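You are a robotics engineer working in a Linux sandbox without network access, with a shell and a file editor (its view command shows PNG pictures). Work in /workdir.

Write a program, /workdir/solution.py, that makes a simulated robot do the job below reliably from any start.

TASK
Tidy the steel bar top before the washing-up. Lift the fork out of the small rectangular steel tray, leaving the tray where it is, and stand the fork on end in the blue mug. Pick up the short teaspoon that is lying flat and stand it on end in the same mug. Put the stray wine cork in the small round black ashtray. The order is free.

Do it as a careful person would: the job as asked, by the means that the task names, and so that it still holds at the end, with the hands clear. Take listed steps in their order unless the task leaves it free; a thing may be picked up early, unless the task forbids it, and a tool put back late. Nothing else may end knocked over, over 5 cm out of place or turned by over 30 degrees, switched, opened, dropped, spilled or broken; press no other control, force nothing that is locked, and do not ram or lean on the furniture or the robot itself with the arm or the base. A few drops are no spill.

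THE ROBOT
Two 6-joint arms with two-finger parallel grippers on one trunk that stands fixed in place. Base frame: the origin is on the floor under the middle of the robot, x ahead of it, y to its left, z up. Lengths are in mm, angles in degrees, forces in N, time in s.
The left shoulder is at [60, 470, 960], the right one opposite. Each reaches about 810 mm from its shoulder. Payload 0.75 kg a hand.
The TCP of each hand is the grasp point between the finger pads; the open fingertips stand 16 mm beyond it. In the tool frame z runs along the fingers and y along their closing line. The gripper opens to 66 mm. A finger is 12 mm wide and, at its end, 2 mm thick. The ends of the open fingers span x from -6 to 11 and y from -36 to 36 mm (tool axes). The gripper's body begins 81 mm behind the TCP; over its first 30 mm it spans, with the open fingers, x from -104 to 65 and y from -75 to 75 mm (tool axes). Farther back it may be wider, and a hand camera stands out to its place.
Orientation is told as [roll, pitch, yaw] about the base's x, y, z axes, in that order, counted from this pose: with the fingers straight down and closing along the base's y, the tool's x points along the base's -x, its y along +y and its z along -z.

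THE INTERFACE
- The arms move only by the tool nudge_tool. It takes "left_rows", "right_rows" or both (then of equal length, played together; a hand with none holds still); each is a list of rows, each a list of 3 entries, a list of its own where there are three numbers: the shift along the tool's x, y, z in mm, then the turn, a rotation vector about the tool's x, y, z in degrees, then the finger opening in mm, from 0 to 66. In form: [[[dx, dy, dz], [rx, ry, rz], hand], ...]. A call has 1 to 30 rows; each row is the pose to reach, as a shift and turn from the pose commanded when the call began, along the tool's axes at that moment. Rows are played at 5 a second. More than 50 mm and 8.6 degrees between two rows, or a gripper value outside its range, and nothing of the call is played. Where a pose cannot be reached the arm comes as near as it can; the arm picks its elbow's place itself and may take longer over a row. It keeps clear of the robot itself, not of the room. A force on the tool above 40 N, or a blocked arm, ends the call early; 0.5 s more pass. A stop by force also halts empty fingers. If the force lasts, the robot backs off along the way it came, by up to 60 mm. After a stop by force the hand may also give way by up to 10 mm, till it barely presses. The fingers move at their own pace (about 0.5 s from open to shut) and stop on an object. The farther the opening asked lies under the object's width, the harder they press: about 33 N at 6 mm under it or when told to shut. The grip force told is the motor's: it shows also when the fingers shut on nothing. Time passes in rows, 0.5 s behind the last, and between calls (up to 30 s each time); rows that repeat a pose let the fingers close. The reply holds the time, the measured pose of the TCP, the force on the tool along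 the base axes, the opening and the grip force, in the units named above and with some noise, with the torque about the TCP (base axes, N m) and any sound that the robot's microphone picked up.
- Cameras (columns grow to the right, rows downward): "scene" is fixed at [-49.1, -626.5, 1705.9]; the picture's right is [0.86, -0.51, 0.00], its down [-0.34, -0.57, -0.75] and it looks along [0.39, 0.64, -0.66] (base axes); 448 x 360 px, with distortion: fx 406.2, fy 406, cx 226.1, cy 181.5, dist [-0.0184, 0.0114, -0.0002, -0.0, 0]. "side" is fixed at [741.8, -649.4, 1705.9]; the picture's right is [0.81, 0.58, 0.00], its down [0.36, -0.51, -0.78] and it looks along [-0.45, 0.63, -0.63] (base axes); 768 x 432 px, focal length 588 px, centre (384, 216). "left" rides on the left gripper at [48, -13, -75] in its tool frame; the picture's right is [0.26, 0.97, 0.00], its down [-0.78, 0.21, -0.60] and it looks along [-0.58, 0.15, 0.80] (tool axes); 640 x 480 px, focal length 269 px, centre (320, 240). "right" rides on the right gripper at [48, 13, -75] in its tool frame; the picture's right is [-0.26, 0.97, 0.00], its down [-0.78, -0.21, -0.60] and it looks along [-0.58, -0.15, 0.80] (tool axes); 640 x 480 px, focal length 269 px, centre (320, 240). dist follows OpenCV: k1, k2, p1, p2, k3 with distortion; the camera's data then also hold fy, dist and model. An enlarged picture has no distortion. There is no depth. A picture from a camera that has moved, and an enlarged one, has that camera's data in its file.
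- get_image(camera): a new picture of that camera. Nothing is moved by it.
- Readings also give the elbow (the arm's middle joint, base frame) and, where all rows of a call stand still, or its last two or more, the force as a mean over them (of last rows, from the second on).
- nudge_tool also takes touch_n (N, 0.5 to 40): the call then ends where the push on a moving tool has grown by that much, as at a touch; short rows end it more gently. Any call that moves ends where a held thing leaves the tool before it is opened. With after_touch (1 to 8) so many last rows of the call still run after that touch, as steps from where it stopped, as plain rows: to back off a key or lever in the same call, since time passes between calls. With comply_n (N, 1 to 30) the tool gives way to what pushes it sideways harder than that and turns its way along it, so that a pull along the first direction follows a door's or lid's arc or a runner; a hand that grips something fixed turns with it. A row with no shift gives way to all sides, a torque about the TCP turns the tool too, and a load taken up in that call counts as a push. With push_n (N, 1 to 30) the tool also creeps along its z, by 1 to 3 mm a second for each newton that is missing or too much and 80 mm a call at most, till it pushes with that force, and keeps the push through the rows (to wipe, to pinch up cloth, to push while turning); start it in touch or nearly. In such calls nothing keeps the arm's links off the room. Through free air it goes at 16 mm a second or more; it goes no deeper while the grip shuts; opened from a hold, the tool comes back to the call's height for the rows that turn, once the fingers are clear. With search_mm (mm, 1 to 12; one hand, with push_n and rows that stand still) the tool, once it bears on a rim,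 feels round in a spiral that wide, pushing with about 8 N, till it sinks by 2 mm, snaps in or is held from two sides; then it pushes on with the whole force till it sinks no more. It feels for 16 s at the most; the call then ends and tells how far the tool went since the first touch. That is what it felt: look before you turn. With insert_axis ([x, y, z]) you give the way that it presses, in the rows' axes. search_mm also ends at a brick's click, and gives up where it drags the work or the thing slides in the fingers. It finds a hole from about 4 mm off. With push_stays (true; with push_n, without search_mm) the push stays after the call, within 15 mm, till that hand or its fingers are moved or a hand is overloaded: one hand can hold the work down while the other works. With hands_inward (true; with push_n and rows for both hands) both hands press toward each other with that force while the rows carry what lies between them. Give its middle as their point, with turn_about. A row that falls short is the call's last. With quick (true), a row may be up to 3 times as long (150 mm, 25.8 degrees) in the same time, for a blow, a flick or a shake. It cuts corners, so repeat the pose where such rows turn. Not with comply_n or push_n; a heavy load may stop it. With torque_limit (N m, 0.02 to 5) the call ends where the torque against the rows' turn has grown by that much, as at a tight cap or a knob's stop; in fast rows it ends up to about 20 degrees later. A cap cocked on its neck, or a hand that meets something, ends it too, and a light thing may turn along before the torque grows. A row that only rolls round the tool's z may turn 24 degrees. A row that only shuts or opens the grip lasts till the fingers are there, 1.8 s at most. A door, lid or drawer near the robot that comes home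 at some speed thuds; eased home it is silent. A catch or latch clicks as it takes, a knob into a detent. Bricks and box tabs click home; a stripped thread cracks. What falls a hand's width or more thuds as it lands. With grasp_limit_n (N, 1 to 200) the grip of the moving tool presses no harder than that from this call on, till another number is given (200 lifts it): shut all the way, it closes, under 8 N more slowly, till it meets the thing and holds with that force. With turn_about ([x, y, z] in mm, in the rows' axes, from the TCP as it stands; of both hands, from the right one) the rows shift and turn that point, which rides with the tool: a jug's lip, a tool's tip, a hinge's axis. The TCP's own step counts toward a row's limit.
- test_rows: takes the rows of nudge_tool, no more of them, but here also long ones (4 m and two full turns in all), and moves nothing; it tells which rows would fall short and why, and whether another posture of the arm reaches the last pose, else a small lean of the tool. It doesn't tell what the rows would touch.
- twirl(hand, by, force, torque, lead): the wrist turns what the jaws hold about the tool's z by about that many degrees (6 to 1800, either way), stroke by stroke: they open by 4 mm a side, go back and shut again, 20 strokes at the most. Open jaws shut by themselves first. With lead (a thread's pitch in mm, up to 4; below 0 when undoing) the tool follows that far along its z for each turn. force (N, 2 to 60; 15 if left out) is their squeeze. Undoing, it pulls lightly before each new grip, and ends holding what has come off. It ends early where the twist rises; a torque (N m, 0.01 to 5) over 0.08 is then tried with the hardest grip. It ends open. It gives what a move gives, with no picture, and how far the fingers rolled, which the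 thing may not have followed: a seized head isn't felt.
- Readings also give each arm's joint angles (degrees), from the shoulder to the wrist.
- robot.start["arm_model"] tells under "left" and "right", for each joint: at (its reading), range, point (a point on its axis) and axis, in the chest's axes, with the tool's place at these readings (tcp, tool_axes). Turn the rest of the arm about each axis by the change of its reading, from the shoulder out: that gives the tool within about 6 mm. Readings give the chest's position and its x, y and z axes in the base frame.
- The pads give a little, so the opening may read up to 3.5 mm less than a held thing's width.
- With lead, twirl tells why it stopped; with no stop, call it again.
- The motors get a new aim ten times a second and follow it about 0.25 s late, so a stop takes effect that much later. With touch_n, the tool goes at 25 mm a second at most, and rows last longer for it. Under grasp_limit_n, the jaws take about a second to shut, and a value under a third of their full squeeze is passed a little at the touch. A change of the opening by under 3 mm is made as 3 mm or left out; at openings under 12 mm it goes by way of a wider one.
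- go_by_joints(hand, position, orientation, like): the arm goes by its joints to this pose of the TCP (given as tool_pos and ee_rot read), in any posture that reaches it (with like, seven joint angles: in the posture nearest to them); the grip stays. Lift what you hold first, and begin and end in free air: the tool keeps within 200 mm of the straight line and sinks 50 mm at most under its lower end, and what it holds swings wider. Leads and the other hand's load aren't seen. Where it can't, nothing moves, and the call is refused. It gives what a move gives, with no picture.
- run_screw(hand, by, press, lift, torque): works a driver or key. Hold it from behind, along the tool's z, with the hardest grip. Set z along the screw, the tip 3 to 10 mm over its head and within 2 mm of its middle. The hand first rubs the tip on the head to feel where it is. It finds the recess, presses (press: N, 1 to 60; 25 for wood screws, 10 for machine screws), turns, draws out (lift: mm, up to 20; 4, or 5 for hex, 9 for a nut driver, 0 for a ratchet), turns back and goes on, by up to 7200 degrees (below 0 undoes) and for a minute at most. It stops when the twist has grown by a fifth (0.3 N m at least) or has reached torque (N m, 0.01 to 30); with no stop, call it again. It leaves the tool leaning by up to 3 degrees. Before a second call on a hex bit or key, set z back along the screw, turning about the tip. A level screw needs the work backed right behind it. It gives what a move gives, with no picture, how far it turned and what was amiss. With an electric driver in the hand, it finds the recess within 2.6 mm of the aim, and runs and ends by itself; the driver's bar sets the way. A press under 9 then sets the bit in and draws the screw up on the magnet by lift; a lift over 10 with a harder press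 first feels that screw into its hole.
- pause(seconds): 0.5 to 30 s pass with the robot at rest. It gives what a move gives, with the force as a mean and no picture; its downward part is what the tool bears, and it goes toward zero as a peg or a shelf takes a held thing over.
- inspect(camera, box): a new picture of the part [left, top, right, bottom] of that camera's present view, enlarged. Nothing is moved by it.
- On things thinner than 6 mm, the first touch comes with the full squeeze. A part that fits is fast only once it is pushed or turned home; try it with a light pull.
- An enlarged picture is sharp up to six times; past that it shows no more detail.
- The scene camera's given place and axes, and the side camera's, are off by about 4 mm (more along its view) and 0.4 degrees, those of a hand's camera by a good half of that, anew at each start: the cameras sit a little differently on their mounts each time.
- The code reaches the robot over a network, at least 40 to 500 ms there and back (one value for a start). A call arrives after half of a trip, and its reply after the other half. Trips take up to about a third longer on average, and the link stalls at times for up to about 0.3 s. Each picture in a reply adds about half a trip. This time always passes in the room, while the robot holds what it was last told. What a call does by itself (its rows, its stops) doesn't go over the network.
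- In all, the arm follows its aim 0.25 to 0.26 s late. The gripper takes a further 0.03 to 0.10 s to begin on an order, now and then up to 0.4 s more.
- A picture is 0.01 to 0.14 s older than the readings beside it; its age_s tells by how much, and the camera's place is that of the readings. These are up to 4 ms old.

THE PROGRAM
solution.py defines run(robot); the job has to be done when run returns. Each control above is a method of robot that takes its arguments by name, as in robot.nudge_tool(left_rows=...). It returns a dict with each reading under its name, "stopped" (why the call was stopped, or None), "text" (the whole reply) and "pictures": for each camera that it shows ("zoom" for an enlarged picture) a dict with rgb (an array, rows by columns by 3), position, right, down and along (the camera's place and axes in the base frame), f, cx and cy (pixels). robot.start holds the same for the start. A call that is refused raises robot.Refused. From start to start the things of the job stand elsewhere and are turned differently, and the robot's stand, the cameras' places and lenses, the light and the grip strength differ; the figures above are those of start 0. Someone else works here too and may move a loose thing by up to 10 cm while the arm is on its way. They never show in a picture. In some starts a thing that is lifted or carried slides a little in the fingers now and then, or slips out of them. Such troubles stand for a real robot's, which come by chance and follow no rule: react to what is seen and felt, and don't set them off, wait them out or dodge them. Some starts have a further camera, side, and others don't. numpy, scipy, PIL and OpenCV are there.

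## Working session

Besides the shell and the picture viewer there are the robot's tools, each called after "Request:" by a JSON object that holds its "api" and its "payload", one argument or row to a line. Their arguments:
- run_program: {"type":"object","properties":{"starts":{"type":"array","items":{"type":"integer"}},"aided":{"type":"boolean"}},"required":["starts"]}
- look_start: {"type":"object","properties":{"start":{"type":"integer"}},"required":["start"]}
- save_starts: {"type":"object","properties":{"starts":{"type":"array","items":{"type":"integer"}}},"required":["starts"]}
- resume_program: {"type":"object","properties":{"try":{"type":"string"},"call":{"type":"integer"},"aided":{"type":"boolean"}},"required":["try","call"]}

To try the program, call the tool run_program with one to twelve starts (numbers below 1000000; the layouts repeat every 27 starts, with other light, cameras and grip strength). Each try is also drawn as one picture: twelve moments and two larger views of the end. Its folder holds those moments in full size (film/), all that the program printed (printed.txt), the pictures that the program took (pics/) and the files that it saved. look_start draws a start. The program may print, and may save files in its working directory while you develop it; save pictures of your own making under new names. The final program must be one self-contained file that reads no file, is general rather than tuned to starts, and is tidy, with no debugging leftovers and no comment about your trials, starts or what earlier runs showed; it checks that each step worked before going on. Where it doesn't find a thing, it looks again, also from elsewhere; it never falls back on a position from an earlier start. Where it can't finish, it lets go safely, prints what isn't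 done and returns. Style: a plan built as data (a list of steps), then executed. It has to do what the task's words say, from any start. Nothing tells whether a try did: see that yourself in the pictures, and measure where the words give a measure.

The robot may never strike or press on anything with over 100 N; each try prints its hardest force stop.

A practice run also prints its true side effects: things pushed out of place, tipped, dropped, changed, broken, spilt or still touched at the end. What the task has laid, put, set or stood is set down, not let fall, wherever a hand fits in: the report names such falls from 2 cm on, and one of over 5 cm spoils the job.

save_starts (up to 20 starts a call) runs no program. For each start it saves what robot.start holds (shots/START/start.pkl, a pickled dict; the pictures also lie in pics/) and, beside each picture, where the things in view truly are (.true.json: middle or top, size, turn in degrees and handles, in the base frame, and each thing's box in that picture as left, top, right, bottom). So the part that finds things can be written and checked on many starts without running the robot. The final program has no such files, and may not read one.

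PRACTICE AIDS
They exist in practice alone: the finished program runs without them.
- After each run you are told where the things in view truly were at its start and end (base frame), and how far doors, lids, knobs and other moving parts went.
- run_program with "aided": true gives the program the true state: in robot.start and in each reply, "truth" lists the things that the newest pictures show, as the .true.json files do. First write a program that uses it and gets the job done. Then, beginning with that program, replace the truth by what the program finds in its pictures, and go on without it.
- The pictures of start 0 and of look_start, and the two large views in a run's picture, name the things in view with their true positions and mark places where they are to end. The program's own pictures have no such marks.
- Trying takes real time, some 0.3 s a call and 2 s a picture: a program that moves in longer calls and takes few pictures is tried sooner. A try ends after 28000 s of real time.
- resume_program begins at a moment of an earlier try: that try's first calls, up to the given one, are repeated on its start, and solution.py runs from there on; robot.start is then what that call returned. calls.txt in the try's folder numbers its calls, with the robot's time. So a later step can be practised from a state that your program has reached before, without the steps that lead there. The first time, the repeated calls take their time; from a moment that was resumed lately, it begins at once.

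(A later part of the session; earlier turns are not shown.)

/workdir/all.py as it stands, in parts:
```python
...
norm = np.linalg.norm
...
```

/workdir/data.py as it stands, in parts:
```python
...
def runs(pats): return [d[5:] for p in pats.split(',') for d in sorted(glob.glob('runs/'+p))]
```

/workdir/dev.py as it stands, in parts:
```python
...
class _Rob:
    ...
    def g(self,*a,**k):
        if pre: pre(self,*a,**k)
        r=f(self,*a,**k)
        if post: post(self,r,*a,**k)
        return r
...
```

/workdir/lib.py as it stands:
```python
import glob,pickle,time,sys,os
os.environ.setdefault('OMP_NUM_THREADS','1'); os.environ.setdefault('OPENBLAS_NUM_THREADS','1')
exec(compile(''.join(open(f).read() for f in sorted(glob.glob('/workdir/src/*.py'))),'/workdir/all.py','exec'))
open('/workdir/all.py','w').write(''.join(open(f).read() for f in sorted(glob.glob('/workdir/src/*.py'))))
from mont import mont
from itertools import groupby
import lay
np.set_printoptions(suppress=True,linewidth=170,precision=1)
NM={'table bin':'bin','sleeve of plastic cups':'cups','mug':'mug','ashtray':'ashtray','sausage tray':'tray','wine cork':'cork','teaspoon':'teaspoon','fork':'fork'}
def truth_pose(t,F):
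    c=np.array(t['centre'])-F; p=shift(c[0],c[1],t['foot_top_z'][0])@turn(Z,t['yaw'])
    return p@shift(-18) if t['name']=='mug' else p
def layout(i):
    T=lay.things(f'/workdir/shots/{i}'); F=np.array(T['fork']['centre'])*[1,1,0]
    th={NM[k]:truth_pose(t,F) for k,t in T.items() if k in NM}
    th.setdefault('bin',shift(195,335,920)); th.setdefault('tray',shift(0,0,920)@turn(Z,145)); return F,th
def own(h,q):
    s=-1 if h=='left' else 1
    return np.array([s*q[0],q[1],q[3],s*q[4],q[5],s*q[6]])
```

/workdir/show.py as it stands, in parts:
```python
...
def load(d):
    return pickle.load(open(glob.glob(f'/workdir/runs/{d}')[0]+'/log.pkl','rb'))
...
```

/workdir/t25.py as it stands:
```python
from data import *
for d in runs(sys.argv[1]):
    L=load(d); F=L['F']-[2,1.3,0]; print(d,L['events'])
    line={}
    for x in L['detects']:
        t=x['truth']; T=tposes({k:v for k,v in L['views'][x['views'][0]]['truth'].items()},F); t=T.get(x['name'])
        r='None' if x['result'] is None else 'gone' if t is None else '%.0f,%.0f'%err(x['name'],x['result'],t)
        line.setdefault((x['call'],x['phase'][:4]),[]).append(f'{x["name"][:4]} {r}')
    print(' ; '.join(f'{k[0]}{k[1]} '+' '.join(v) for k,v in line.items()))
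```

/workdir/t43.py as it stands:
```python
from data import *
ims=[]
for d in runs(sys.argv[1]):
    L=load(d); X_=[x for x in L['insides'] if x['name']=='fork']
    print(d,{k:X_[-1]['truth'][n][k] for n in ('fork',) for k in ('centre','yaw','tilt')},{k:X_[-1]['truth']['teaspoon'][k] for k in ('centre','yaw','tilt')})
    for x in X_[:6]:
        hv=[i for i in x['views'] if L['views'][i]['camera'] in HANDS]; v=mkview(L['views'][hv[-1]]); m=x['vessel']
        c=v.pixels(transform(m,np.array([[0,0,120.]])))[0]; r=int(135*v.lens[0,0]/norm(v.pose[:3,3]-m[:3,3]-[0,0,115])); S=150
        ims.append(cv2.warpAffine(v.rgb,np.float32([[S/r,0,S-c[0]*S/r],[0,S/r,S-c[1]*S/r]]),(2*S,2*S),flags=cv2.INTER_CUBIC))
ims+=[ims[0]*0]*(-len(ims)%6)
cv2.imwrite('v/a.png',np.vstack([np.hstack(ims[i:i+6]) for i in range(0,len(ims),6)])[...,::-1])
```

```bash
cd /workdir; python show.py 013_start32 'take teaspoon' | grep -v "get_image" | cut -c1-170 | awk 'NR<=9 || NR>=(44)' | head -34; echo; python show.py 013_start40 'take fork' | cut -c1-170 | head -28
```

```text
85 take teasp r 6 tcp [-89.4 236.2 959.2] err [ 1.  -0.2 -1.8] F [17. 24.  5.] gap 30.0  (array([-65., 211., 927.]), -41.0, 0)
86 take teasp r 5 tcp [-95.1 240.9 941.9] err [ 0.4 -0.1 -2.2] F [15. 22.  3.] gap 30.0  (array([-65., 211., 927.]), -41.0, 0)
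87 take teasp r 1 tcp [-95.8 242.1 941.9] err [-0.7  1.2  0. ] F [ 8. 11. -1.] gap 30.0  (array([-65., 211., 927.]), -41.0, 0)
88 take teasp r 1 tcp [-96.1 242.3 942. ] err [-0.3  0.2  0.1] F [11. 16.  3.] gap 30.0  (array([-65., 211., 927.]), -41.0, 0)
89 take teasp r 1 tcp [-96.1 242.1 939.4] err [-0.  -0.1 -2.6] F [12. 17.  4.] gap 30.0  (array([-65., 211., 927.]), -41.0, 0)
90 take teasp r 1 tcp [-96.4 241.7 935.7] err [-0.3 -0.5 -3.7] F [12. 17.  3.] gap 30.0  (array([-65., 211., 927.]), -41.0, 0)
91 take teasp r 1 tcp [-96.7 242.3 936.2] err [-0.3  0.6  0.5] F [12. 18.  8.] gap 30.2  (array([-65., 211., 927.]), -41.0, 0)
92 take teasp r 1 tcp [-96.3 242.2 936.6] err [ 0.3 -0.1  0.4] F [12. 18.  9.] gap 30.2  (array([-65., 211., 927.]), -41.0, 0)
93 take teasp r 1 tcp [-96.9 241.8 946.6] err [-0.5 -0.3  9.9] F [ -6. -11.  -6.] gap 30.0  (array([-65., 211., 927.]), -41.0, 0)
164 take teasp r 1 tcp [-95.6 240.6 943.6] err [-0.9 -1.5  7.1] F [ -6. -10.  -6.] gap 30.0  (array([-64., 212., 927.]), -40.0, 13)
165 take teasp r 1 tcp [-96.3 241.3 944.1] err [-0.6  0.8  0.5] F [-3. -5. -5.] gap 0.0  (array([-64., 212., 927.]), -40.0, 13)
177 take teasp r 6 tcp [-88.5 236.8 959. ] err [ 1.1 -0.6 -2.1] F [17. 23.  4.] gap 30.0  (array([-64., 212., 927.]), -40.0, 13)
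178 take teasp r 5 tcp [-94.4 241.9 942.8] err [ 0.4 -0.1 -1.2] F [17. 24.  3.] gap 30.0  (array([-64., 212., 927.]), -40.0, 13)
179 take teasp r 1 tcp [-95.1 242.6 941.3] err [-0.6  0.7 -1.6] F [16. 23.  3.] gap 30.0  (array([-64., 212., 927.]), -40.0, 13)
180 take teasp r 1 tcp [-94.8 242.8 940.1] err [ 0.2  0.2 -1.1] F [15. 22.  3.] gap 30.0  (array([-64., 212., 927.]), -40.0, 13)
181 take teasp r 1 tcp [-94.9 242.7 938. ] err [-0.  -0.1 -2.1] F [14. 20.  2.] gap 30.0  (array([-64., 212., 927.]), -40.0, 13)
182 take teasp r 1 tcp [-94.9 242.6 935.9] err [-0.  -0.1 -2.1] F [15. 20.  3.] gap 30.0  (array([-64., 212., 927.]), -40.0, 13)
183 take teasp r 1 tcp [-94.9 243.1 936.4] err [-0.   0.5  0.4] F [14. 19.  7.] gap 30.2  (array([-64., 212., 927.]), -40.0, 13)
184 take teasp r 1 tcp [-94.9 243.  936.2] err [ 0.  -0.1 -0.2] F [13. 17.  7.] gap 30.5  (array([-64., 212., 927.]), -40.0, 13)
185 take teasp r 1 tcp [-96.3 241.3 940.2] err [-1.4 -1.7  4. ] F [-4. -6. -7.] gap 30.0  (array([-64., 212., 927.]), -40.0, 13)
186 take teasp r 1 tcp [-97.6 243.4 946.3] err [-1.3  2.1  6.1] F [ -8. -10.  -7.] gap 0.0  (array([-66., 210., 927.]), -41.0, 5)
199 take teasp r 6 tcp [-89.2 234.1 954.9] err [ 0.7 -0.9 -6.2] F [17. 22.  3.] gap 30.0  (array([-66., 210., 927.]), -41.0, 5)
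200 take teasp r 5 tcp [-94.6 239.9 946.1] err [0.3 0.2 2.1] F [12. 17.  4.] gap 30.0  (array([-66., 210., 927.]), -41.0, 5)
201 take teasp r 1 tcp [-94.4 240.6 945.6] err [ 0.2  0.7 -0.5] F [12. 18.  4.] gap 30.0  (array([-66., 210., 927.]), -41.0, 5)
202 take teasp r 1 tcp [-95.7 240.3 940.9] err [-1.3 -0.3 -4.7] F [ 9. 13.  2.] gap 30.0  (array([-66., 210., 927.]), -41.0, 5)
203 take teasp r 1 tcp [-95.5 240.5 938.8] err [ 0.2  0.2 -2.1] F [12. 18.  3.] gap 30.0  (array([-66., 210., 927.]), -41.0, 5)
204 take teasp r 1 tcp [-95.6 240.8 936.8] err [-0.1  0.3 -2. ] F [11. 17.  3.] gap 30.0  (array([-66., 210., 927.]), -41.0, 5)
205 take teasp r 1 tcp [-95.7 241.2 936.3] err [-0.1  0.4 -0.5] F [ 9. 13.  5.] gap 30.2  (array([-66., 210., 927.]), -41.0, 5)
206 take teasp r 1 tcp [-95.6 241.1 936.9] err [ 0.  -0.1  0.7] F [12. 16. 10.] gap 30.2  (array([-66., 210., 927.]), -41.0, 5)
207 take teasp r 1 tcp [-94.9 241.1 936.8] err [ 0.8 -0.1 -0.1] F [11. 15. 12.] gap 30.5  (array([-66., 210., 927.]), -41.0, 5)
208 take teasp r 1 tcp [-95.8 240.  942.5] err [-1.  -1.   5.7] F [ -8. -13.  -5.] gap 30.0  (array([-66., 210., 927.]), -41.0, 5)
209 take teasp r 1 tcp [-96.  239.9 944.1] err [-0.2 -0.2  1.6] F [ -8. -13.  -6.] gap 0.0  (array([-66., 210., 927.]), -41.0, 5)
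222 take teasp r 6 tcp [-87.9 234.5 957.6] err [ 1.9 -0.2 -3.4] F [7. 8. 5.] gap 30.0  (array([-66., 210., 927.]), -41.0, 5)
223 take teasp r 5 tcp [-95.  239.6 946. ] err [-0.1  0.3  2. ] F [4. 3. 6.] gap 30.0  (array([-66., 210., 927.]), -41.0, 5)

129 take fork r 6 tcp [ 46.6  -0.5 961.7] err [ 0.7 -1.2 -3.7] F [18. 10.  4.] gap 29.4  (array([  0.,   0., 935.]), 178.0, 0)
130 take fork r 5 tcp [ 42.    0.9 950.1] err [-0.4  0.2  2.4] F [21. 11.  2.] gap 29.4  (array([  0.,   0., 935.]), 178.0, 0)
131 take fork r 1 tcp [ 41.6   1.6 948.8] err [-0.4  0.7 -1.3] F [20. 11.  2.] gap 29.4  (array([  0.,   0., 935.]), 178.0, 0)
132 take fork r 1 tcp [ 41.5   1.6 946.2] err [-0.1 -0.1 -2.6] F [19. 10.  2.] gap 29.4  (array([  0.,   0., 935.]), 178.0, 0)
133 take fork r 1 tcp [ 42.4   2.1 946.9] err [0.9 0.5 0.7] F [16.  8.  2.] gap 29.4  (array([  0.,   0., 935.]), 178.0, 0)
134 take fork r 1 tcp [ 42.1   1.9 944.8] err [-0.3 -0.2 -2.1] F [14.  7.  3.] gap 29.4  (array([  0.,   0., 935.]), 178.0, 0)
135 take fork r 1 tcp [ 42.4   2.  942.7] err [ 0.3  0.1 -2.1] F [15.  7.  4.] gap 29.4  (array([  0.,   0., 935.]), 178.0, 0)
136 take fork r 1 tcp [ 42.7   2.2 941. ] err [ 0.4  0.2 -1.6] F [14.  8.  3.] gap 29.4  (array([  0.,   0., 935.]), 178.0, 0)
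137 take fork r 1 tcp [ 42.4   2.1 940.6] err [-0.3 -0.2 -0.4] F [17.  9.  9.] gap 29.8  (array([  0.,   0., 935.]), 178.0, 0)
138 take fork r 1 tcp [ 41.1   1.3 945.5] err [-1.4 -0.7  4.9] F [-6. -5. -7.] gap 29.4  (array([  0.,   0., 935.]), 178.0, 0)
139 take fork r 1 tcp [ 41.4   2.3 948.4] err [0.3 1.  2.9] F [-7. -4. -6.] gap 0.0  (array([  0.,   1., 935.]), 178.0, 0)
150 take fork r 6 tcp [ 45.2   2.4 964.8] err [-1.2  0.6 -0.7] F [21. 12.  3.] gap 30.1  (array([  0.,   1., 935.]), 178.0, 0)
151 take fork r 5 tcp [ 41.6   1.3 947.9] err [-1.4 -0.5  0.3] F [21. 12.  2.] gap 30.1  (array([  0.,   1., 935.]), 178.0, 0)
152 take fork r 1 tcp [ 41.9   1.4 946.6] err [ 0.3  0.2 -1.3] F [19. 11.  2.] gap 30.1  (array([  0.,   1., 935.]), 178.0, 0)
153 take fork r 1 tcp [ 41.7   1.7 944.5] err [-0.2  0.3 -2.1] F [18.  9.  2.] gap 30.1  (array([  0.,   1., 935.]), 178.0, 0)
154 take fork r 1 tcp [ 42.2   2.  943.4] err [ 0.4  0.2 -1.1] F [17.  9.  3.] gap 30.1  (array([  0.,   1., 935.]), 178.0, 0)
155 take fork r 1 tcp [ 41.4   1.5 940.4] err [-0.8 -0.5 -3. ] F [18. 10.  5.] gap 30.1  (array([  0.,   1., 935.]), 178.0, 0)
156 take fork r 1 tcp [ 41.8   1.7 941.2] err [0.4 0.2 0.8] F [17.  9.  8.] gap 30.1  (array([  0.,   1., 935.]), 178.0, 0)
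157 take fork r 1 tcp [ 41.5   1.6 940.8] err [-0.3 -0.2 -0.4] F [14.  8. 10.] gap 30.1  (array([  0.,   1., 935.]), 178.0, 0)
158 take fork r 1 tcp [ 42.1   1.9 941. ] err [0.5 0.3 0.2] F [12.  6. 12.] gap 30.4  (array([  0.,   1., 935.]), 178.0, 0)
159 take fork r 1 tcp [ 40.5   1.  946.4] err [-1.6 -0.9  5.4] F [-7. -4. -7.] gap 30.1  (array([  0.,   1., 935.]), 178.0, 0)
160 take fork r 1 tcp [ 40.9   2.1 948.3] err [0.4 1.  1.8] F [ 1.  1. -2.] gap 0.0  (array([  0.,   1., 935.]), 179.0, 0)
172 take fork r 6 tcp [ 41.7   2.9 966.6] err [0.6 1.  1.6] F [3. 2. 6.] gap 30.1  (array([  0.,   1., 935.]), 179.0, 0)
173 take fork r 6 tcp [ 40.8   2.7 947.1] err [-0.3  0.8  0.1] F [3. 2. 6.] gap 30.1  (array([  0.,   1., 935.]), 179.0, 0)
174 take fork r 1 tcp [ 40.3   2.5 944.2] err [-0.4 -0.3 -2.9] F [1. 2. 7.] gap 30.1  (array([  0.,   1., 935.]), 179.0, 0)
175 take fork r 1 tcp [ 41.1   2.  940.8] err [ 0.7 -0.5 -3.5] F [2. 2. 7.] gap 30.1  (array([  0.,   1., 935.]), 179.0, 0)
176 take fork r 1 tcp [ 40.9   1.8 939.8] err [-0.2 -0.1 -1. ] F [ 8.  6. 14.] gap 30.1  (array([  0.,   1., 935.]), 179.0, 0)
177 take fork r 1 tcp [ 41.    1.9 940.4] err [0.1 0.1 0.6] F [ 7.  7. 18.] gap 30.4  (array([  0.,   1., 935.]), 179.0, 0)
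```

```bash
cd /workdir && cat > t45.py <<'E'
from data import *
for d in runs(sys.argv[1]):
    L=load(d); rows=[]
    for i,c in enumerate(L['calls']):
        if c['steps'] is None: continue
        h=c['steps'][0]; r=c['reply']; rows.append((norm(r[h+'_contact_force']),own(h,r[h+'_joint angles'])[2],c['phase'],h))
    top=max(rows); g={}
    for f,b,p,h in rows:
        if p.startswith(('take','lower')): k=p[0]+p.split()[1][0]+h[0]; g[k]=(max(g.get(k,(0,))[0],f),min(g.get(k,(0,999))[1],b))
    print(d[9:],'max %.0f bend %.0f %s |'%top[:3],' '.join(f'{k} {f:.0f}N/{b:.0f}' for k,(f,b) in g.items()))
E
python t45.py '012*,013*'; python show.py 013_start34 'lower fork' 'release fork' | grep -v "get_im\|inspect" | cut -c1-170; python t25.py 013_start34 | cut -c1-400; python t43.py '013_start34,013_start35,013_start36'
```

```text
19 max 27 bend 48 approach fork | tcl 22N/66 lcl 16N/86 ttl 21N/58 ltl 12N/70 tfr 23N/47 lfr 9N/63
22 max 34 bend 45 approach teaspoon | tcl 27N/49 lcl 21N/76 ttr 22N/46 ltr 13N/70 tfr 16N/72 lfr 18N/67
23 max 32 bend 47 release teaspoon | tcl 21N/67 lcl 17N/71 ttl 23N/69 ltl 23N/52 ttr 16N/73 ltr 8N/62 tfr 21N/53 lfr 6N/63
26 max 30 bend 41 confirm fork | tcl 26N/54 lcl 19N/111 ttl 24N/52 ltl 21N/71 tfr 22N/60 lfr 12N/68
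27 max 27 bend 52 approach fork | tcl 21N/53 lcl 21N/113 ttl 26N/55 ltl 20N/67 ttr 21N/64 ltr 10N/63 tfr 20N/69 lfr 12N/62
28 max 33 bend 49 bring fork | tcl 19N/59 lcl 22N/89 ttl 17N/54 ltl 29N/60 tfr 19N/76 lfr 19N/54 tfl 21N/45 lfl 22N/62
29 max 27 bend 62 approach cork | tcl 19N/52 lcl 24N/63 ttr 17N/81 ltr 11N/80 tfr 21N/64 lfr 18N/74
30 max 36 bend 49 recover teaspoon | tcl 21N/74 lcl 19N/102 ttr 33N/45 ltr 20N/63 ttl 23N/52 ltl 7N/63 tfr 24N/58 lfr 20N/65
31 max 25 bend 51 bring teaspoon | tcl 18N/85 lcl 20N/99 ttl 22N/63 ltl 12N/63 tfr 15N/69 lfr 8N/71
32 max 30 bend 51 take teaspoon | tcl 25N/49 lcl 22N/90 ttr 30N/46 ltr 13N/70 tfr 14N/79 lfr 6N/65
33 max 30 bend 56 take teaspoon | tcl 23N/54 lcl 20N/77 ttr 30N/51 ltr 13N/67 tfr 21N/64 lfr 9N/66
34 max 29 bend 53 approach teaspoon | tcl 17N/84 lcl 24N/106 ttl 23N/54 ltl 23N/64 tfr 24N/45 lfr 17N/63
35 max 30 bend 54 release fork | tcl 18N/65 lcl 19N/76 ttl 21N/55 ltl 10N/57 tfr 24N/60 lfr 9N/50
36 max 29 bend 50 approach cork | tcl 16N/65 lcl 20N/94 ttr 17N/73 ltr 9N/62 tfr 13N/74 lfr 10N/63
37 max 26 bend 59 take teaspoon | tcl 18N/70 lcl 17N/77 ttl 26N/55 ltl 21N/64 tfr 24N/57 lfr 20N/60
38 max 26 bend 57 bring cork | tcl 17N/96 lcl 22N/60 ttr 24N/57 ltr 10N/69 tfr 21N/73 lfr 10N/68
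39 max 25 bend 51 take teaspoon | tcl 14N/85 lcl 20N/91 ttr 25N/47 ltr 12N/68 tfr 22N/72 lfr 8N/72
40 max 26 bend 51 approach teaspoon | tcl 20N/69 lcl 23N/98 ttr 22N/51 ltr 12N/67 tfr 25N/66 lfr 7N/76
165 lower fork r 9 tcp [  99.8  171.4 1109.9] err [-0.4  0.8 -1.5] F [2. 3. 5.] gap 7.8  (array([ 112.,  171., 1084.]), 112.0, 91)
166 lower fork r 8 tcp [  99.   167.7 1092.3] err [-1.1 -2.9 28.2] F [ 3.  3. 14.] gap 7.8  (array([ 112.,  168., 1066.]), 85.0, 93)
167 lower fork r 1 tcp [  98.7  167.6 1092.1] err [-0.3 -0.1 -0.2] F [ 6.  6. 15.] gap 7.8  (array([ 112.,  168., 1066.]), 85.0, 93)
168 lower fork r 1 tcp [  99.3  166.9 1092.2] err [ 0.6 -0.7  0.1] F [ 2.  3. 15.] gap 7.8  (array([ 112.,  168., 1065.]), 87.0, 93)
169 lower fork r 1 tcp [  99.4  167.  1091. ] err [ 0.2  0.2 -1.2] F [ 1.  1. 10.] gap 7.8  (array([ 112.,  168., 1065.]), 89.0, 93)
173 release fo r 1 tcp [  99.2  167.2 1092.1] err [-0.2  0.2  1.1] F [-1. -2. -2.] gap 21.8  (array([ 140.,  197., 1031.]), -148.0, 44)
174 release fo r 6 tcp [  96.5  163.9 1085.1] err [  0.3   1.7 -25.8] F [17. 15. -5.] gap 21.8  (array([ 140.,  197., 1031.]), -148.0, 44)
175 release fo r 7 tcp [  77.5  131.8 1116.2] err [-0.1 -0.4  0.1] F [16. 14. -3.] gap 21.8  (array([ 140.,  197., 1031.]), -148.0, 44)
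013_start34 [(25, 'cork', 'left', False), (29, 'cork', 'left', False), (34, 'cork', 'left', False), (38, 'cork', 'left', False), (75, 'teaspoon', 'left', False), (97, 'teaspoon', 'left', False), (102, 'teaspoon', 'left', False), (141, 'fork', 'right', False), (145, 'fork', 'right', False)]
10find mug 1,0 ; 25surv mug 1,0 asht 1,0 tray 2,0 cork 2,2 fork 2,0 teas 1,0 ; 29appr cork 2,2 ; 33appr cork None ; 38appr cork 1,1 ; 43appr cork 1,0 ; 57brin asht 5,0 ; 68lowe asht None ; 75conf asht 2,0 ; 80appr teas 93,176 ; 97surv mug 1,0 asht 1,0 tray 2,0 fork 2,0 teas 1,0 ; 102appr teas 1,0 ; 106appr teas 1,0 ; 121brin mug 0,0 ; 133lowe mug 1,0 ; 140conf mug 0,0 ; 145appr fork 2,1 ; 149appr 
013_start34 {'centre': [610.0, 67.0, 1031.0], 'yaw': -148.0, 'tilt': 44} {'centre': [553.0, 17.0, 992.0], 'yaw': 119.0, 'tilt': 85}
013_start35 {'centre': [605.0, 31.0, 1012.0], 'yaw': 33.0, 'tilt': 125} {'centre': [657.0, 58.0, 991.0], 'yaw': 132.0, 'tilt': 82}
013_start36 {'centre': [715.0, -110.0, 1008.0], 'yaw': -142.0, 'tilt': 61} {'centre': [711.0, -106.0, 993.0], 'yaw': -121.0, 'tilt': 75}
```

View /workdir/v/a.png

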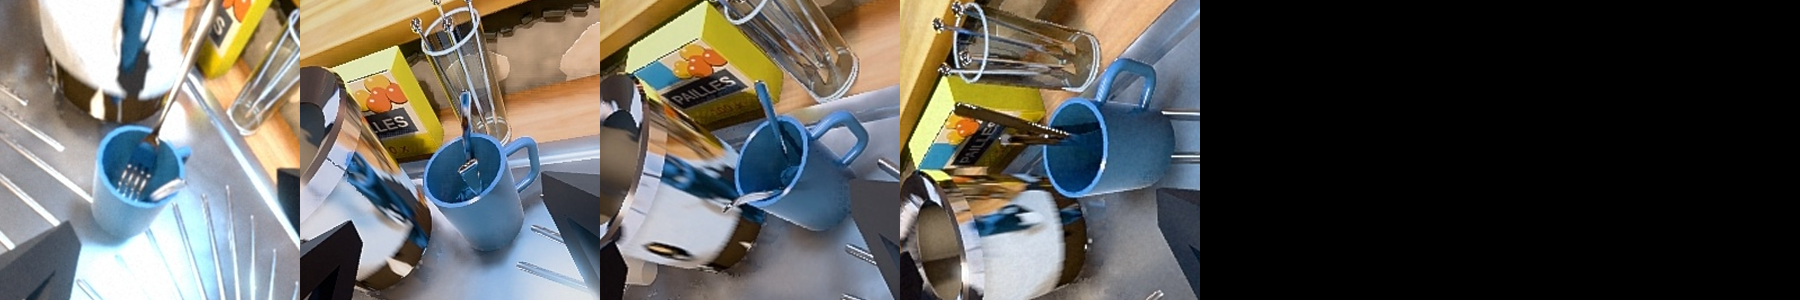

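```bash
cd /workdir && wc -l src/*.py && cat src/a_head.py src/f_arm.py
```

```text
   81 src/a_head.py
  166 src/b_bar.py
   76 src/c_kin.py
  158 src/d_view.py
  156 src/e_calib.py
  111 src/f_arm.py
  175 src/g_plan.py
  168 src/h_find.py
  460 src/i_job.py
 1551 total
"""Tidy the bar top: the cork into the ashtray, the teaspoon and the fork on end into the mug.

All places are in the bar's frame: mm, with the base frame's axes and heights. Where the bar
stands, and how each arm differs from its readings, is measured from the ribs in the steel top.
Poses are 4 x 4 matrices, and most functions take whole stacks of them.
"""
from dataclasses import dataclass, replace
from functools import partial
from itertools import permutations, product
from typing import Callable, NamedTuple

import cv2
import numpy as np
from scipy.fft import irfft2, rfft2
from scipy.ndimage import correlate1d, gaussian_filter1d
from scipy.optimize import least_squares
from scipy.spatial.distance import cdist
from scipy.spatial.transform import Rotation

HANDS = ("left", "right")
X, Y, Z = range(3)


class Setback(Exception):
    """A step did not work out and may be tried again."""


# ---------------------------------------------------------------------------- poses

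def shift(x=0.0, y=0.0, z=0.0):
    x, y, z = np.broadcast_arrays(x, y, z)
    pose = np.tile(np.eye(4), x.shape + (1, 1))
    pose[..., :3, 3] = np.stack([x, y, z], -1)
    return pose


def turn(axis, degrees):
    angle = np.radians(degrees)
    i, j = (axis + 1) % 3, (axis + 2) % 3
    pose = np.tile(np.eye(4), np.shape(angle) + (1, 1))
    pose[..., i, i] = pose[..., j, j] = np.cos(angle)
    pose[..., j, i] = np.sin(angle)
    pose[..., i, j] = -np.sin(angle)
    return pose


def twist(vector):
    """The pose that turns by a rotation vector (first three, degrees) and shifts by the rest."""
    vector = np.asarray(vector, float)
    pose = shift(*np.moveaxis(vector[..., 3:], -1, 0))
    pose[..., :3, :3] = Rotation.from_rotvec(vector[..., :3], degrees=True).as_matrix()
    return pose


def untwist(pose):
    return np.concatenate([Rotation.from_matrix(pose[..., :3, :3]).as_rotvec(degrees=True),
                           pose[..., :3, 3]], -1)


def transform(pose, points):
    return points @ np.swapaxes(pose[..., :3, :3], -1, -2) + pose[..., None, :3, 3]


def carry(pose, balls):
    """Moves balls (x, y, z, radius) by a pose."""
    centres = transform(pose, balls[:, :3])
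    return np.concatenate([centres, np.broadcast_to(balls[:, 3:], centres.shape[:-1] + (1,))], -1)


def heading(pose):
    return np.degrees(np.arctan2(pose[..., 1, 0], pose[..., 0, 0]))


def grid(*values):
    """Every combination of the values, as one array for each argument."""
    return np.array(list(product(*values)), float).T


inverse = np.linalg.inv
norm = np.linalg.norm



# ---------------------------------------------------------------------------- moving

REST = np.array([0.0, -25.0, 90.0, 0.0, 105.0, 0.0])
ROW_SHIFT, ROW_TURN, ROWS_PER_CALL = 36.0, 6.6, 28


class Load(NamedTuple):
    name: str
    pose: np.ndarray    # in the tool frame


class Arm:
    """Moves one arm along paths of true joints, with allowance for its errors, sag and play."""

    def __init__(self, robot, hand, calibration):
        self.robot, self.hand, self.calibration = robot, hand, calibration
        self.slack = np.zeros(6)    # where each joint stands within its play, from -1 to 1
        self.opening = OPEN
        self.load = None
        self.least_bend = 44.0      # with a straighter elbow, friction reads as a force on the tool
        self.note(robot.start)

    def note(self, reply):
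        mirror = -1 if self.hand == "left" else 1
        self.readings = np.delete(reply[f"{self.hand}_joint angles"], 2) * [mirror, 1, 1, mirror, 1, mirror]
        self.gap = reply[f"{self.hand}_finger_gap"]
        self.borne = reply[f"{self.hand}_contact_force"][2]

    @property
    def shoulder(self):
        return self.calibration.shoulder(self.hand)

    @property
    def joints(self):
        return self.readings + self.calibration.joint_errors(self.hand)

    @property
    def tool(self):
        return links(self.shoulder, self.joints)[1]

    def balls(self):
        fingers, body = arm_balls(self.hand, self.shoulder, self.joints, self.gap)
        upper_arm = np.linspace([*self.shoulder, 50], [*body[len(PALM) + 2, :3], 45], 6)
        return np.vstack([fingers.reshape(-1, 4, 4).mean(1) + [0, 0, 0, 17], body, upper_arm])

    def aim(self, joints):
        """The tool pose to command so that the joints come to rest as given."""
        sag, play = give(joints)
        return links(self.shoulder, joints - self.calibration.joint_errors(self.hand) - sag + play * self.slack)[1]

    def send(self, moves):
        """Plays poses that are given relative to the present command."""
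        rows = [[move[3:], move[:3], float(self.opening)] for move in untwist(np.array(moves)).tolist()]
        try:
            reply = self.robot.nudge_tool(**{f"{self.hand}_rows": rows})
        except self.robot.Refused as refusal:
            raise Setback(f"the {self.hand} arm refused a move: {refusal}") from refusal
        self.note(reply)
        if reply["stopped"]:
            self.slack = np.zeros(6)
            if "force" in reply["stopped"] and self.joints[2] < self.least_bend + 3:
                self.least_bend += 4
            raise Setback(f"the {self.hand} arm stopped: {reply['stopped']}")

    def play(self, steps):
        start, before, moves = inverse(self.aim(self.joints)), self.joints, []
        for joints in steps:
            self.slack = np.clip(self.slack + np.clip(3 * (joints - before) / give(joints)[1], -0.6, 0.6), -1, 1)
            moves.append(start @ self.aim(joints))
            before = joints
        self.send(moves)

    def follow(self, path, pace=1.0):
        """Goes along a dense path, easing in and out; tells whether the joints have kept to it."""
        steps = untwist(inverse(links(self.shoulder, path[:-1])[1]) @ links(self.shoulder, path[1:])[1])
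        rows = np.maximum.reduce([norm(steps[:, 3:], axis=1) / ROW_SHIFT, norm(steps[:, :3], axis=1) / ROW_TURN,
                                  abs(np.diff(path, axis=0)).max(1) / 10]) / pace
        rows = np.r_[0, rows.cumsum()]
        speeds = np.ones(int(rows[-1]) + 4)
        speeds[[0, -1]], speeds[[1, -2]] = 0.25, 0.65
        marks = speeds.cumsum() / speeds.sum() * rows[-1]
        steps = np.transpose([np.interp(marks, rows, joint) for joint in path.T])
        for part in np.array_split(steps, 1 + len(steps) // ROWS_PER_CALL):
            self.play([*part, part[-1]])
            if abs(self.joints - part[-1]).max() > 8:
                return False
        return True

    def glide(self, tool, pace=0.5):
        """Goes straight to a tool pose nearby."""
        start = self.tool
        poses = start @ twist(np.linspace(0, 1, 12)[:, None] * untwist(inverse(start) @ tool))
        path = solve(self.shoulder, poses, np.sign(self.joints[4]), spare=5)
        if np.isnan(path).any() or abs(np.diff(path, axis=0)).max() > 15 or not self.follow(path, pace):
            raise Setback(f"the {self.hand} arm cannot go straight there")

    def touch_down(self, lowest):
        """Lowers the tool in small steps to a height or until it bears on something, and takes the pressure off."""
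        lag = 0.0
        while self.tool[2, 3] > lowest + 1.5 and lag < (3.5 if self.borne > 12 else 11):
            height = self.tool[2, 3]
            self.send([shift(*-3 * self.tool[2, :3])] * 2)
            lag = max(0, lag + 3 - (height - self.tool[2, 3]))
        if lag > 3.5:
            self.send([shift(*(lag + 2) * self.tool[2, :3])])

    def grip(self, opening):
        self.opening = opening
        self.send([np.eye(4)] * 4)
```

```bash
cd /workdir && cat src/i_job.py
```

```text
# ---------------------------------------------------------------------------- looking

HALVES = (((-150, 280), (-130, 280)), ((-150, 250), (180, 600)))
SURVEY = {"right": (((-130, 130), (-90, 90)), ((-100, 260), (70, 250))),
          "left": (((-140, 60), (340, 580)), ((-140, 80), (130, 370)))}
NEARBY = 110     # how far from its last place a thing is sought


def lattice(area):
    return grid(*(np.linspace(*span, 5) for span in area), [TOP]).T


class Workplace:
    """The robot at the bar, with what it knows of where the things are."""

    def __init__(self, robot):
        self.robot = robot
        self.calibration = Calibration()
        self.arms = {hand: Arm(robot, hand, self.calibration) for hand in HANDS}
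        self.whole = robot.start["pictures"]
        self.fixed = [camera for camera in self.whole if camera not in HANDS]
        self.things = {}        # the poses of the things that are not in a hand
        self.stowed = set()     # the pieces that have been let go in their vessels
        self.vain = []          # the places from which a camera has looked in vain

    def other(self, arm):
        return next(other for other in self.arms.values() if other is not arm)

    def others(self, *names):
        return {name: pose for name, pose in self.things.items() if name not in names}

    def balls(self, name):
        return carry(self.things[name], SHAPES[name].balls())

    def space(self, arm):
        load = arm.load and carry(arm.load.pose, SHAPES[arm.load.name].balls())
        margin = 25 if self.calibration.fits[arm.hand] < 2 else 0
        return Space(arm, self.things, arm.gap, self.other(arm).balls(), load, margin)

    def go(self, arm, joints):
        for _ in range(3):
            if travel(arm.joints, joints) < 2:
                return
            if arm.follow(self.space(arm).route(arm.joints, joints), 0.8 if arm.load else 1):
                return
        raise Setback(f"the {arm.hand} arm does not keep to its way")

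    def rest(self):
        for arm in self.arms.values():
            self.go(arm, REST)

    def view(self, camera, picture):
        arm = self.arms.get(camera)
        pose = self.calibration.camera_pose(camera, told_pose(picture), arm and arm.readings)
        view = make_view(picture, pose, np.vstack([other.balls() for other in self.arms.values() if other is not arm]))
        return without_fingers(view, camera, arm.gap) if arm else view

    def learn(self, camera, picture):
        arm = self.arms.get(camera)
        blockers = blockers_of(self.things) if self.calibration.fits["bar"] else NOWHERE
        return self.calibration.learn(self.view(camera, picture), camera, told_pose(picture),
                                      arm and arm.readings, blockers)

    def snap(self, arm):
        return self.learn(arm.hand, self.robot.get_image(camera=arm.hand)["pictures"][arm.hand])

    def zoom(self, camera, points):
        """An enlarged picture from a fixed camera that takes in the points."""
        whole = self.view(camera, self.whole[camera])
        size, pixels = np.array(whole.free.shape[::-1]), whole.pixels(points)
        half = np.clip((np.ptp(pixels, axis=0) / size).max() / 2, 0.1, 0.5) * size
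        middle = np.clip((pixels.min(0) + pixels.max(0)) / 2, half, size - half)
        box = np.round([*middle - half, *middle + half]).astype(int).tolist()
        return self.robot.inspect(camera=camera, box=box)["pictures"]["zoom"]

    def overview(self):
        return [self.learn(camera, self.zoom(camera, lattice(area))) for camera in self.fixed for area in HALVES]

    def glance(self, arm, name):
        """Views of a thing and its surroundings, from a hand's camera and from the fixed ones."""
        surroundings = lattice(self.things[name][:2, 3, None] + [-130, 130])
        points = np.vstack([surroundings, self.balls(name)[:, :3] + [0, 0, 100]])
        return [self.snap(arm)] + [self.view(camera, self.zoom(camera, points)) for camera in self.fixed]

    def face(self, arm, points, distances, ignored, near=None):
        """Brings a hand's camera to a place from which it sees the points, not far from some joints."""
        tools, space = viewpoints(arm.hand, points.mean(0), distances), self.space(arm)
        which, joints, cost = replace(space, margin=space.margin + ROOMY).strokes(tools.poses[:, None], on_top=False)
        if not len(which):
            raise Setback(f"the {arm.hand} hand finds no place to look from")
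        cameras = tools.poses[which] @ hand_camera(arm.hand)
        views = replace(self.view(arm.hand, self.whole[arm.hand]), pose=cameras)
        seen = views.sees(points, blockers_of(self.others(*ignored))).mean(1)
        cost += tools.cost[which] + 100 * (1 - seen) + travel(arm.joints if near is None else near, joints[:, 0]) / 6
        for eye in self.vain:
            cost += np.maximum(130 - norm(cameras[:, :3, 3] - eye, axis=1), 0) / 3
        self.go(arm, joints[cost.argmin(), 0])

    def spot(self, name, views, area):
        """Notes where the views show a thing within an area; tells whether they do."""
        others = self.others(name, *self.stowed)
        pose, before = detect(name, views, area, others), self.things.get(name)
        if pose is None:
            return False
        if name == "mug":
            unmoved = before is not None and norm((pose - before)[:2, 3]) < 20
            pose = pose @ turn(Z, heading(before) - heading(pose)) if unmoved else turned_to_handle(pose, views, others)
        self.things[name] = pose
        return True

    def follow_up(self, name, views):
        return self.spot(name, views, around(self.things[name], NEARBY))

    def look_at(self, arm, name, near=None):
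        """Takes a close look at a thing, and forgets its place if it is not about there."""
        self.face(arm, self.balls(name)[:, :3], (210, 270), [name], near)
        if not self.follow_up(name, self.glance(arm, name)):
            del self.things[name]
            raise Setback(f"the {name} is not where it was")

    def look_round(self):
        """Views of the whole top from every camera."""
        views = []
        for hand, areas in SURVEY.items():
            arm = self.arms[hand]
            self.go(self.other(arm), REST)
            for area in areas:
                self.face(arm, lattice(area), (310, 380), set(self.things) - {"mug"})
                views.append(self.snap(arm))
        self.rest()
        return views + self.overview()

    def survey(self):
        """Finds all the things anew, looking from other places too if one is missing; gives the views."""
        held = {arm.load.name for arm in self.arms.values() if arm.load}
        missing, views = [name for name in SHAPES if name not in self.stowed | held], []
        for _ in range(2):
            fresh = self.look_round()
            views += fresh
            self.things = self.others(*missing)
            missing = [name for name in missing if not self.spot(name, views, STEEL)]
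            if not missing:
                break
            self.vain += [view.pose[:3, 3] for view in fresh]
        return views

    def find_bar(self):
        """Takes pictures until the ribs in several of them agree on where the bar stands."""
        looks = [self.overview] + [partial(self.snap, arm) for arm in self.arms.values()]
        for order in permutations(looks):
            self.calibration.reset()
            for look in order:
                look()
            if self.calibration.fits["bar"] > 1:
                self.spot("mug", self.overview(), STEEL)
                return
        raise Setback("the pictures do not show where the bar stands")


# ---------------------------------------------------------------------------- handling

DETOUR = 45.0       # the cost of laying a piece down on its way, to take a better grip
LAYING_RISE = 45.0


@dataclass(frozen=True)
class Errand:
    piece: str
    vessel: str
    resting: Callable    # gives the poses that the piece may be left in
    settling: Callable   # and those that it may come to by itself
    rise: float          # from how high it is lowered
    width: tuple         # the least and the most that the opening reads when it is held
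    opening: float       # of the fingers, to take it
    parting: float       # and to let it go


class Courier:
    """Takes one piece to its vessel. Its actions raise a Setback unless they see or feel that they have worked."""

    def __init__(self, place, errand):
        self.place, self.errand = place, errand
        self.piece, self.vessel = errand.piece, errand.vessel
        self.arm = self.grip = self.origin = self.goal = None
        self.above = None      # the tool pose from which the hand has gone down, while it is down
        self.detour = False    # whether the piece goes onto the top instead of into its vessel
        self.in_doubt = False  # whether the piece needs a second look before the fingers feel for it
        self.confirmed = False

    def lying(self):
        return self.piece in set(self.place.things) - self.place.stowed

    def holding(self):
        return bool(self.arm and self.arm.load)

    def out_of_hand(self):
        return not self.lying() and not self.holding()

    def lost(self):
        return self.vessel not in self.place.things or not (self.piece in self.place.things or self.holding())

    def finished(self):
        return self.confirmed

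    def gripping(self):
        return self.errand.width[0] < self.arm.gap < self.errand.width[1]

    def feel(self):
        if not self.gripping():
            raise Setback(f"the fingers do not hold the {self.piece}")

    def space(self, arm, gap):
        return Space(arm, self.place.others(self.piece, *self.place.stowed), gap, NOWHERE)

    def takings(self, arm, tools):
        return self.space(arm, self.errand.opening).takings(tools)

    def placings(self, arm, goals, grip):
        return self.space(arm, self.errand.parting).placings(*goals, grip)

    def goals(self, detour):
        """Where the piece may be put, and from how high it is lowered there."""
        place = self.place
        if not detour:
            resting = self.errand.resting(self.piece, self.vessel)
            return replace(resting, poses=place.things[self.vessel] @ resting.poses), self.errand.rise
        poses = free_places(self.piece, place.others(self.piece))
        onward = np.full(len(poses), 300.0)
        if self.vessel in place.things:
            grips = grasps(self.piece)
            for arm, k in product(place.arms.values(), np.argsort(grips.cost)[:30]):
                placing = self.placings(arm, self.goals(False), grips.poses[k])[2]
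                if len(placing):
                    which, _, taking = self.takings(arm, poses @ grips.poses[k])
                    np.minimum.at(onward, which, grips.cost[k] + taking + placing.min())
        if self.holding():
            poses, onward = np.vstack([poses, [self.origin]]), np.r_[onward, 400]
        return Options(poses, DETOUR + onward), LAYING_RISE

    def choose(self):
        """Picks the arm and the grip that suit both the taking and the placing; gives the joints above the piece."""
        grips, least, best = grasps(self.piece), np.inf, None
        for detour in (False, True):
            if least < DETOUR + 25:
                break
            goals = self.goals(detour)
            for arm in self.place.arms.values():
                which, joints, cost = self.takings(arm, self.place.things[self.piece] @ grips.poses)
                cost += grips.cost[which] + 5 * (arm is not self.arm)
                for k in np.argsort(cost):
                    if cost[k] + goals[0].cost.min(initial=np.inf) >= least:
                        break
                    _, ends, placing = self.placings(arm, goals, grips.poses[which[k]])
                    total = cost[k] + (placing + travel(joints[k, 0], ends[:, 0]) / 10).min(initial=np.inf)
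                    if total < least:
                        least, best = total, (arm, grips.poses[which[k]], detour, joints[k, 0])
        if best is None:
            del self.place.things[self.piece]
            raise Setback(f"no hand gets a grip on the {self.piece}")
        self.arm, self.grip, self.detour, above = best
        self.place.go(self.place.other(self.arm), REST)
        return above

    def hover(self):
        """Goes above the best goal for the grip that the hand has."""
        arm = self.arm
        for detour in (self.detour, True):
            goals = self.goals(detour)
            which, joints, cost = self.placings(arm, goals, self.grip)
            if len(which):
                k = (cost + travel(arm.joints, joints[:, 0]) / 10).argmin()
                self.detour, self.goal = detour, goals[0].poses[which[k]]
                self.place.go(arm, joints[k, 0])
                self.feel()
                return
        raise Setback(f"the {self.piece} cannot be put anywhere")

    def locate(self):
        self.place.survey()
        if self.vessel not in self.place.things:
            raise Setback(f"the {self.vessel} is not in sight")

    def approach(self):
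        place, name = self.place, self.piece
        above = self.choose()
        place.look_at(self.arm, name, above)
        above = self.choose()
        place.go(self.arm, above)
        pose = detect_again(name, place.glance(self.arm, name), place.things[name], place.others(name))
        self.in_doubt = pose is None and not self.in_doubt
        if self.in_doubt:
            raise Setback(f"the {name} is not seen under the hand")
        if pose is not None:
            place.things[name] = pose

    def take(self):
        arm = self.arm
        tool = self.place.things[self.piece] @ self.grip
        self.above, arm.opening = arm.tool, self.errand.opening
        arm.glide(tool @ shift(z=-25))
        arm.glide(shift(z=7) @ tool)
        arm.touch_down(tool[2, 3] - 14)
        arm.grip(0)
        self.feel()
        self.origin, arm.load = self.place.things.pop(self.piece), Load(self.piece, inverse(self.grip))
        arm.glide(arm.tool @ shift(z=-HOVER))
        self.above = None
        self.feel()

    def bring(self):
        self.hover()
        if not self.detour:
            if not self.place.follow_up(self.vessel, self.place.glance(self.arm, self.vessel)):
                self.place.look_at(self.arm, self.vessel)
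            self.hover()

    def lower(self):
        arm, place = self.arm, self.place
        self.above, level = arm.tool, (self.goal @ self.grip)[2, 3]
        for height in ((arm.tool[2, 3] - level) / 2, 12):
            arm.glide(short_of(self.goal, height) @ self.grip, 0.4)
        arm.touch_down(level - 2)
        self.feel()
        if not self.detour:
            expected = place.things[self.vessel]
            place.follow_up(self.vessel, place.glance(arm, self.vessel))
            if norm((place.things[self.vessel] - expected)[:2, 3]) > 18:
                raise Setback(f"the {self.vessel} is no longer under the hand")

    def release(self):
        arm, place = self.arm, self.place
        arm.grip(self.errand.parting)
        arm.load, place.things[self.piece] = None, self.goal
        if not self.detour:
            place.stowed.add(self.piece)
        tool = arm.tool
        for up, back in WITHDRAWAL:
            arm.glide(shift(z=up) @ tool @ shift(z=-back))
        self.above, arm.opening = None, OPEN

    def look_inside(self):
        """Looks into the vessel from up to three places; gives the pose in which the piece is seen there, or None."""
        place, piece, vessel = self.place, self.piece, self.vessel
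        poses, earlier = self.errand.settling(piece, vessel), []
        ends = transform(place.things[vessel] @ poses[::97], SHAPES[piece].balls()[:1, :3])[:, 0]
        arm = self.arm or min(place.arms.values(), key=lambda arm: norm(arm.shoulder - ends[0]))
        for _ in range(3):
            place.face(arm, np.vstack([ends, place.balls(vessel)[:, :3]]), (250, 310), [vessel, *place.stowed])
            views = place.glance(arm, vessel)
            if place.follow_up(vessel, views):
                others = place.others(vessel, *place.stowed)
                pose = detect_inside(piece, earlier + views, place.things[vessel], poses, others)
                if pose is not None:
                    return pose
                earlier.append(views[0])
            place.vain.append(views[0].pose[:3, 3])
        return None

    def confirm(self):
        """The piece has to be seen in its vessel or, having been let go in there, to lie nowhere else on the top."""
        place, pose = self.place, self.look_inside()
        if pose is not None:
            place.things[self.piece] = pose
            place.stowed.add(self.piece)
        elif self.piece in place.stowed and place.spot(self.piece, place.survey(), STEEL):
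            place.stowed.remove(self.piece)
        self.confirmed = self.piece in place.stowed
        if not self.confirmed:
            raise Setback(f"the {self.piece} is not in the {self.vessel}")

    def recover(self):
        """After a setback: notes whether the piece is still held, and brings the hand back up."""
        arm = self.arm
        if arm is None:
            return
        if not (arm.load and self.gripping()):
            arm.load = None
            arm.grip(max(arm.gap, self.errand.opening))
        if self.above is not None:
            above, self.above = self.above, None
            arm.glide(above)
        if not arm.load:
            arm.opening = OPEN

    def lay_aside(self):
        self.detour = True
        self.hover()
        self.lower()
        self.release()


# ---------------------------------------------------------------------------- the plan

TRIES = 8
ERRANDS = (Errand("cork", "ashtray", lying_in, rolling_in, rise=45, width=(15, 26), opening=42, parting=31),
           Errand("teaspoon", "mug", standing_in, leaning_in, rise=122, width=(0.6, 14), opening=30, parting=22),
           Errand("fork", "mug", standing_in, leaning_in, rise=122, width=(0.6, 14), opening=30, parting=22))


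def always():
    return True


@dataclass(frozen=True)
class Step:
    title: str
    actions: list                  # each with the condition under which it is due
    finished: Callable = always
    remedy: Callable = always      # applied after a setback, before the step begins again
    vital: bool = False            # whether nothing may follow if it fails


def make_plan(place):
    plan = [Step("find the bar", [(place.find_bar, always)], vital=True)]
    for errand in ERRANDS:
        courier = Courier(place, errand)
        actions = [(courier.locate, courier.lost),
                   (courier.approach, courier.lying),
                   (courier.take, courier.lying),
                   (courier.bring, courier.holding),
                   (courier.lower, courier.holding),
                   (courier.release, courier.holding),
                   (courier.confirm, courier.out_of_hand)]
        plan += [Step(f"put the {errand.piece} in the {errand.vessel}", actions, courier.finished, courier.recover),
                 Step(f"let go of the {errand.piece}", [(courier.lay_aside, courier.holding)],
                      remedy=courier.recover, vital=True)]
    return plan + [Step("draw the hands clear", [(place.rest, always)])]


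def attempt(action):
    try:
        action()
        return True
    except Setback as setback:
        print(f"Setback: {setback}")
        return False


def execute(step):
    """Goes through a step's actions until it is finished; tells whether it is."""
    for _ in range(TRIES):
        if not all(attempt(action) for action, due in step.actions if due()):
            attempt(step.remedy)
        elif step.finished():
            return True
    return False


def run(robot):
    plan, undone = make_plan(Workplace(robot)), []
    while plan:
        step = plan.pop(0)
        if not execute(step):
            undone.append(step)
            if step.vital:
                break
    for step in undone + plan:
        print(f"Not done: {step.title}")
```

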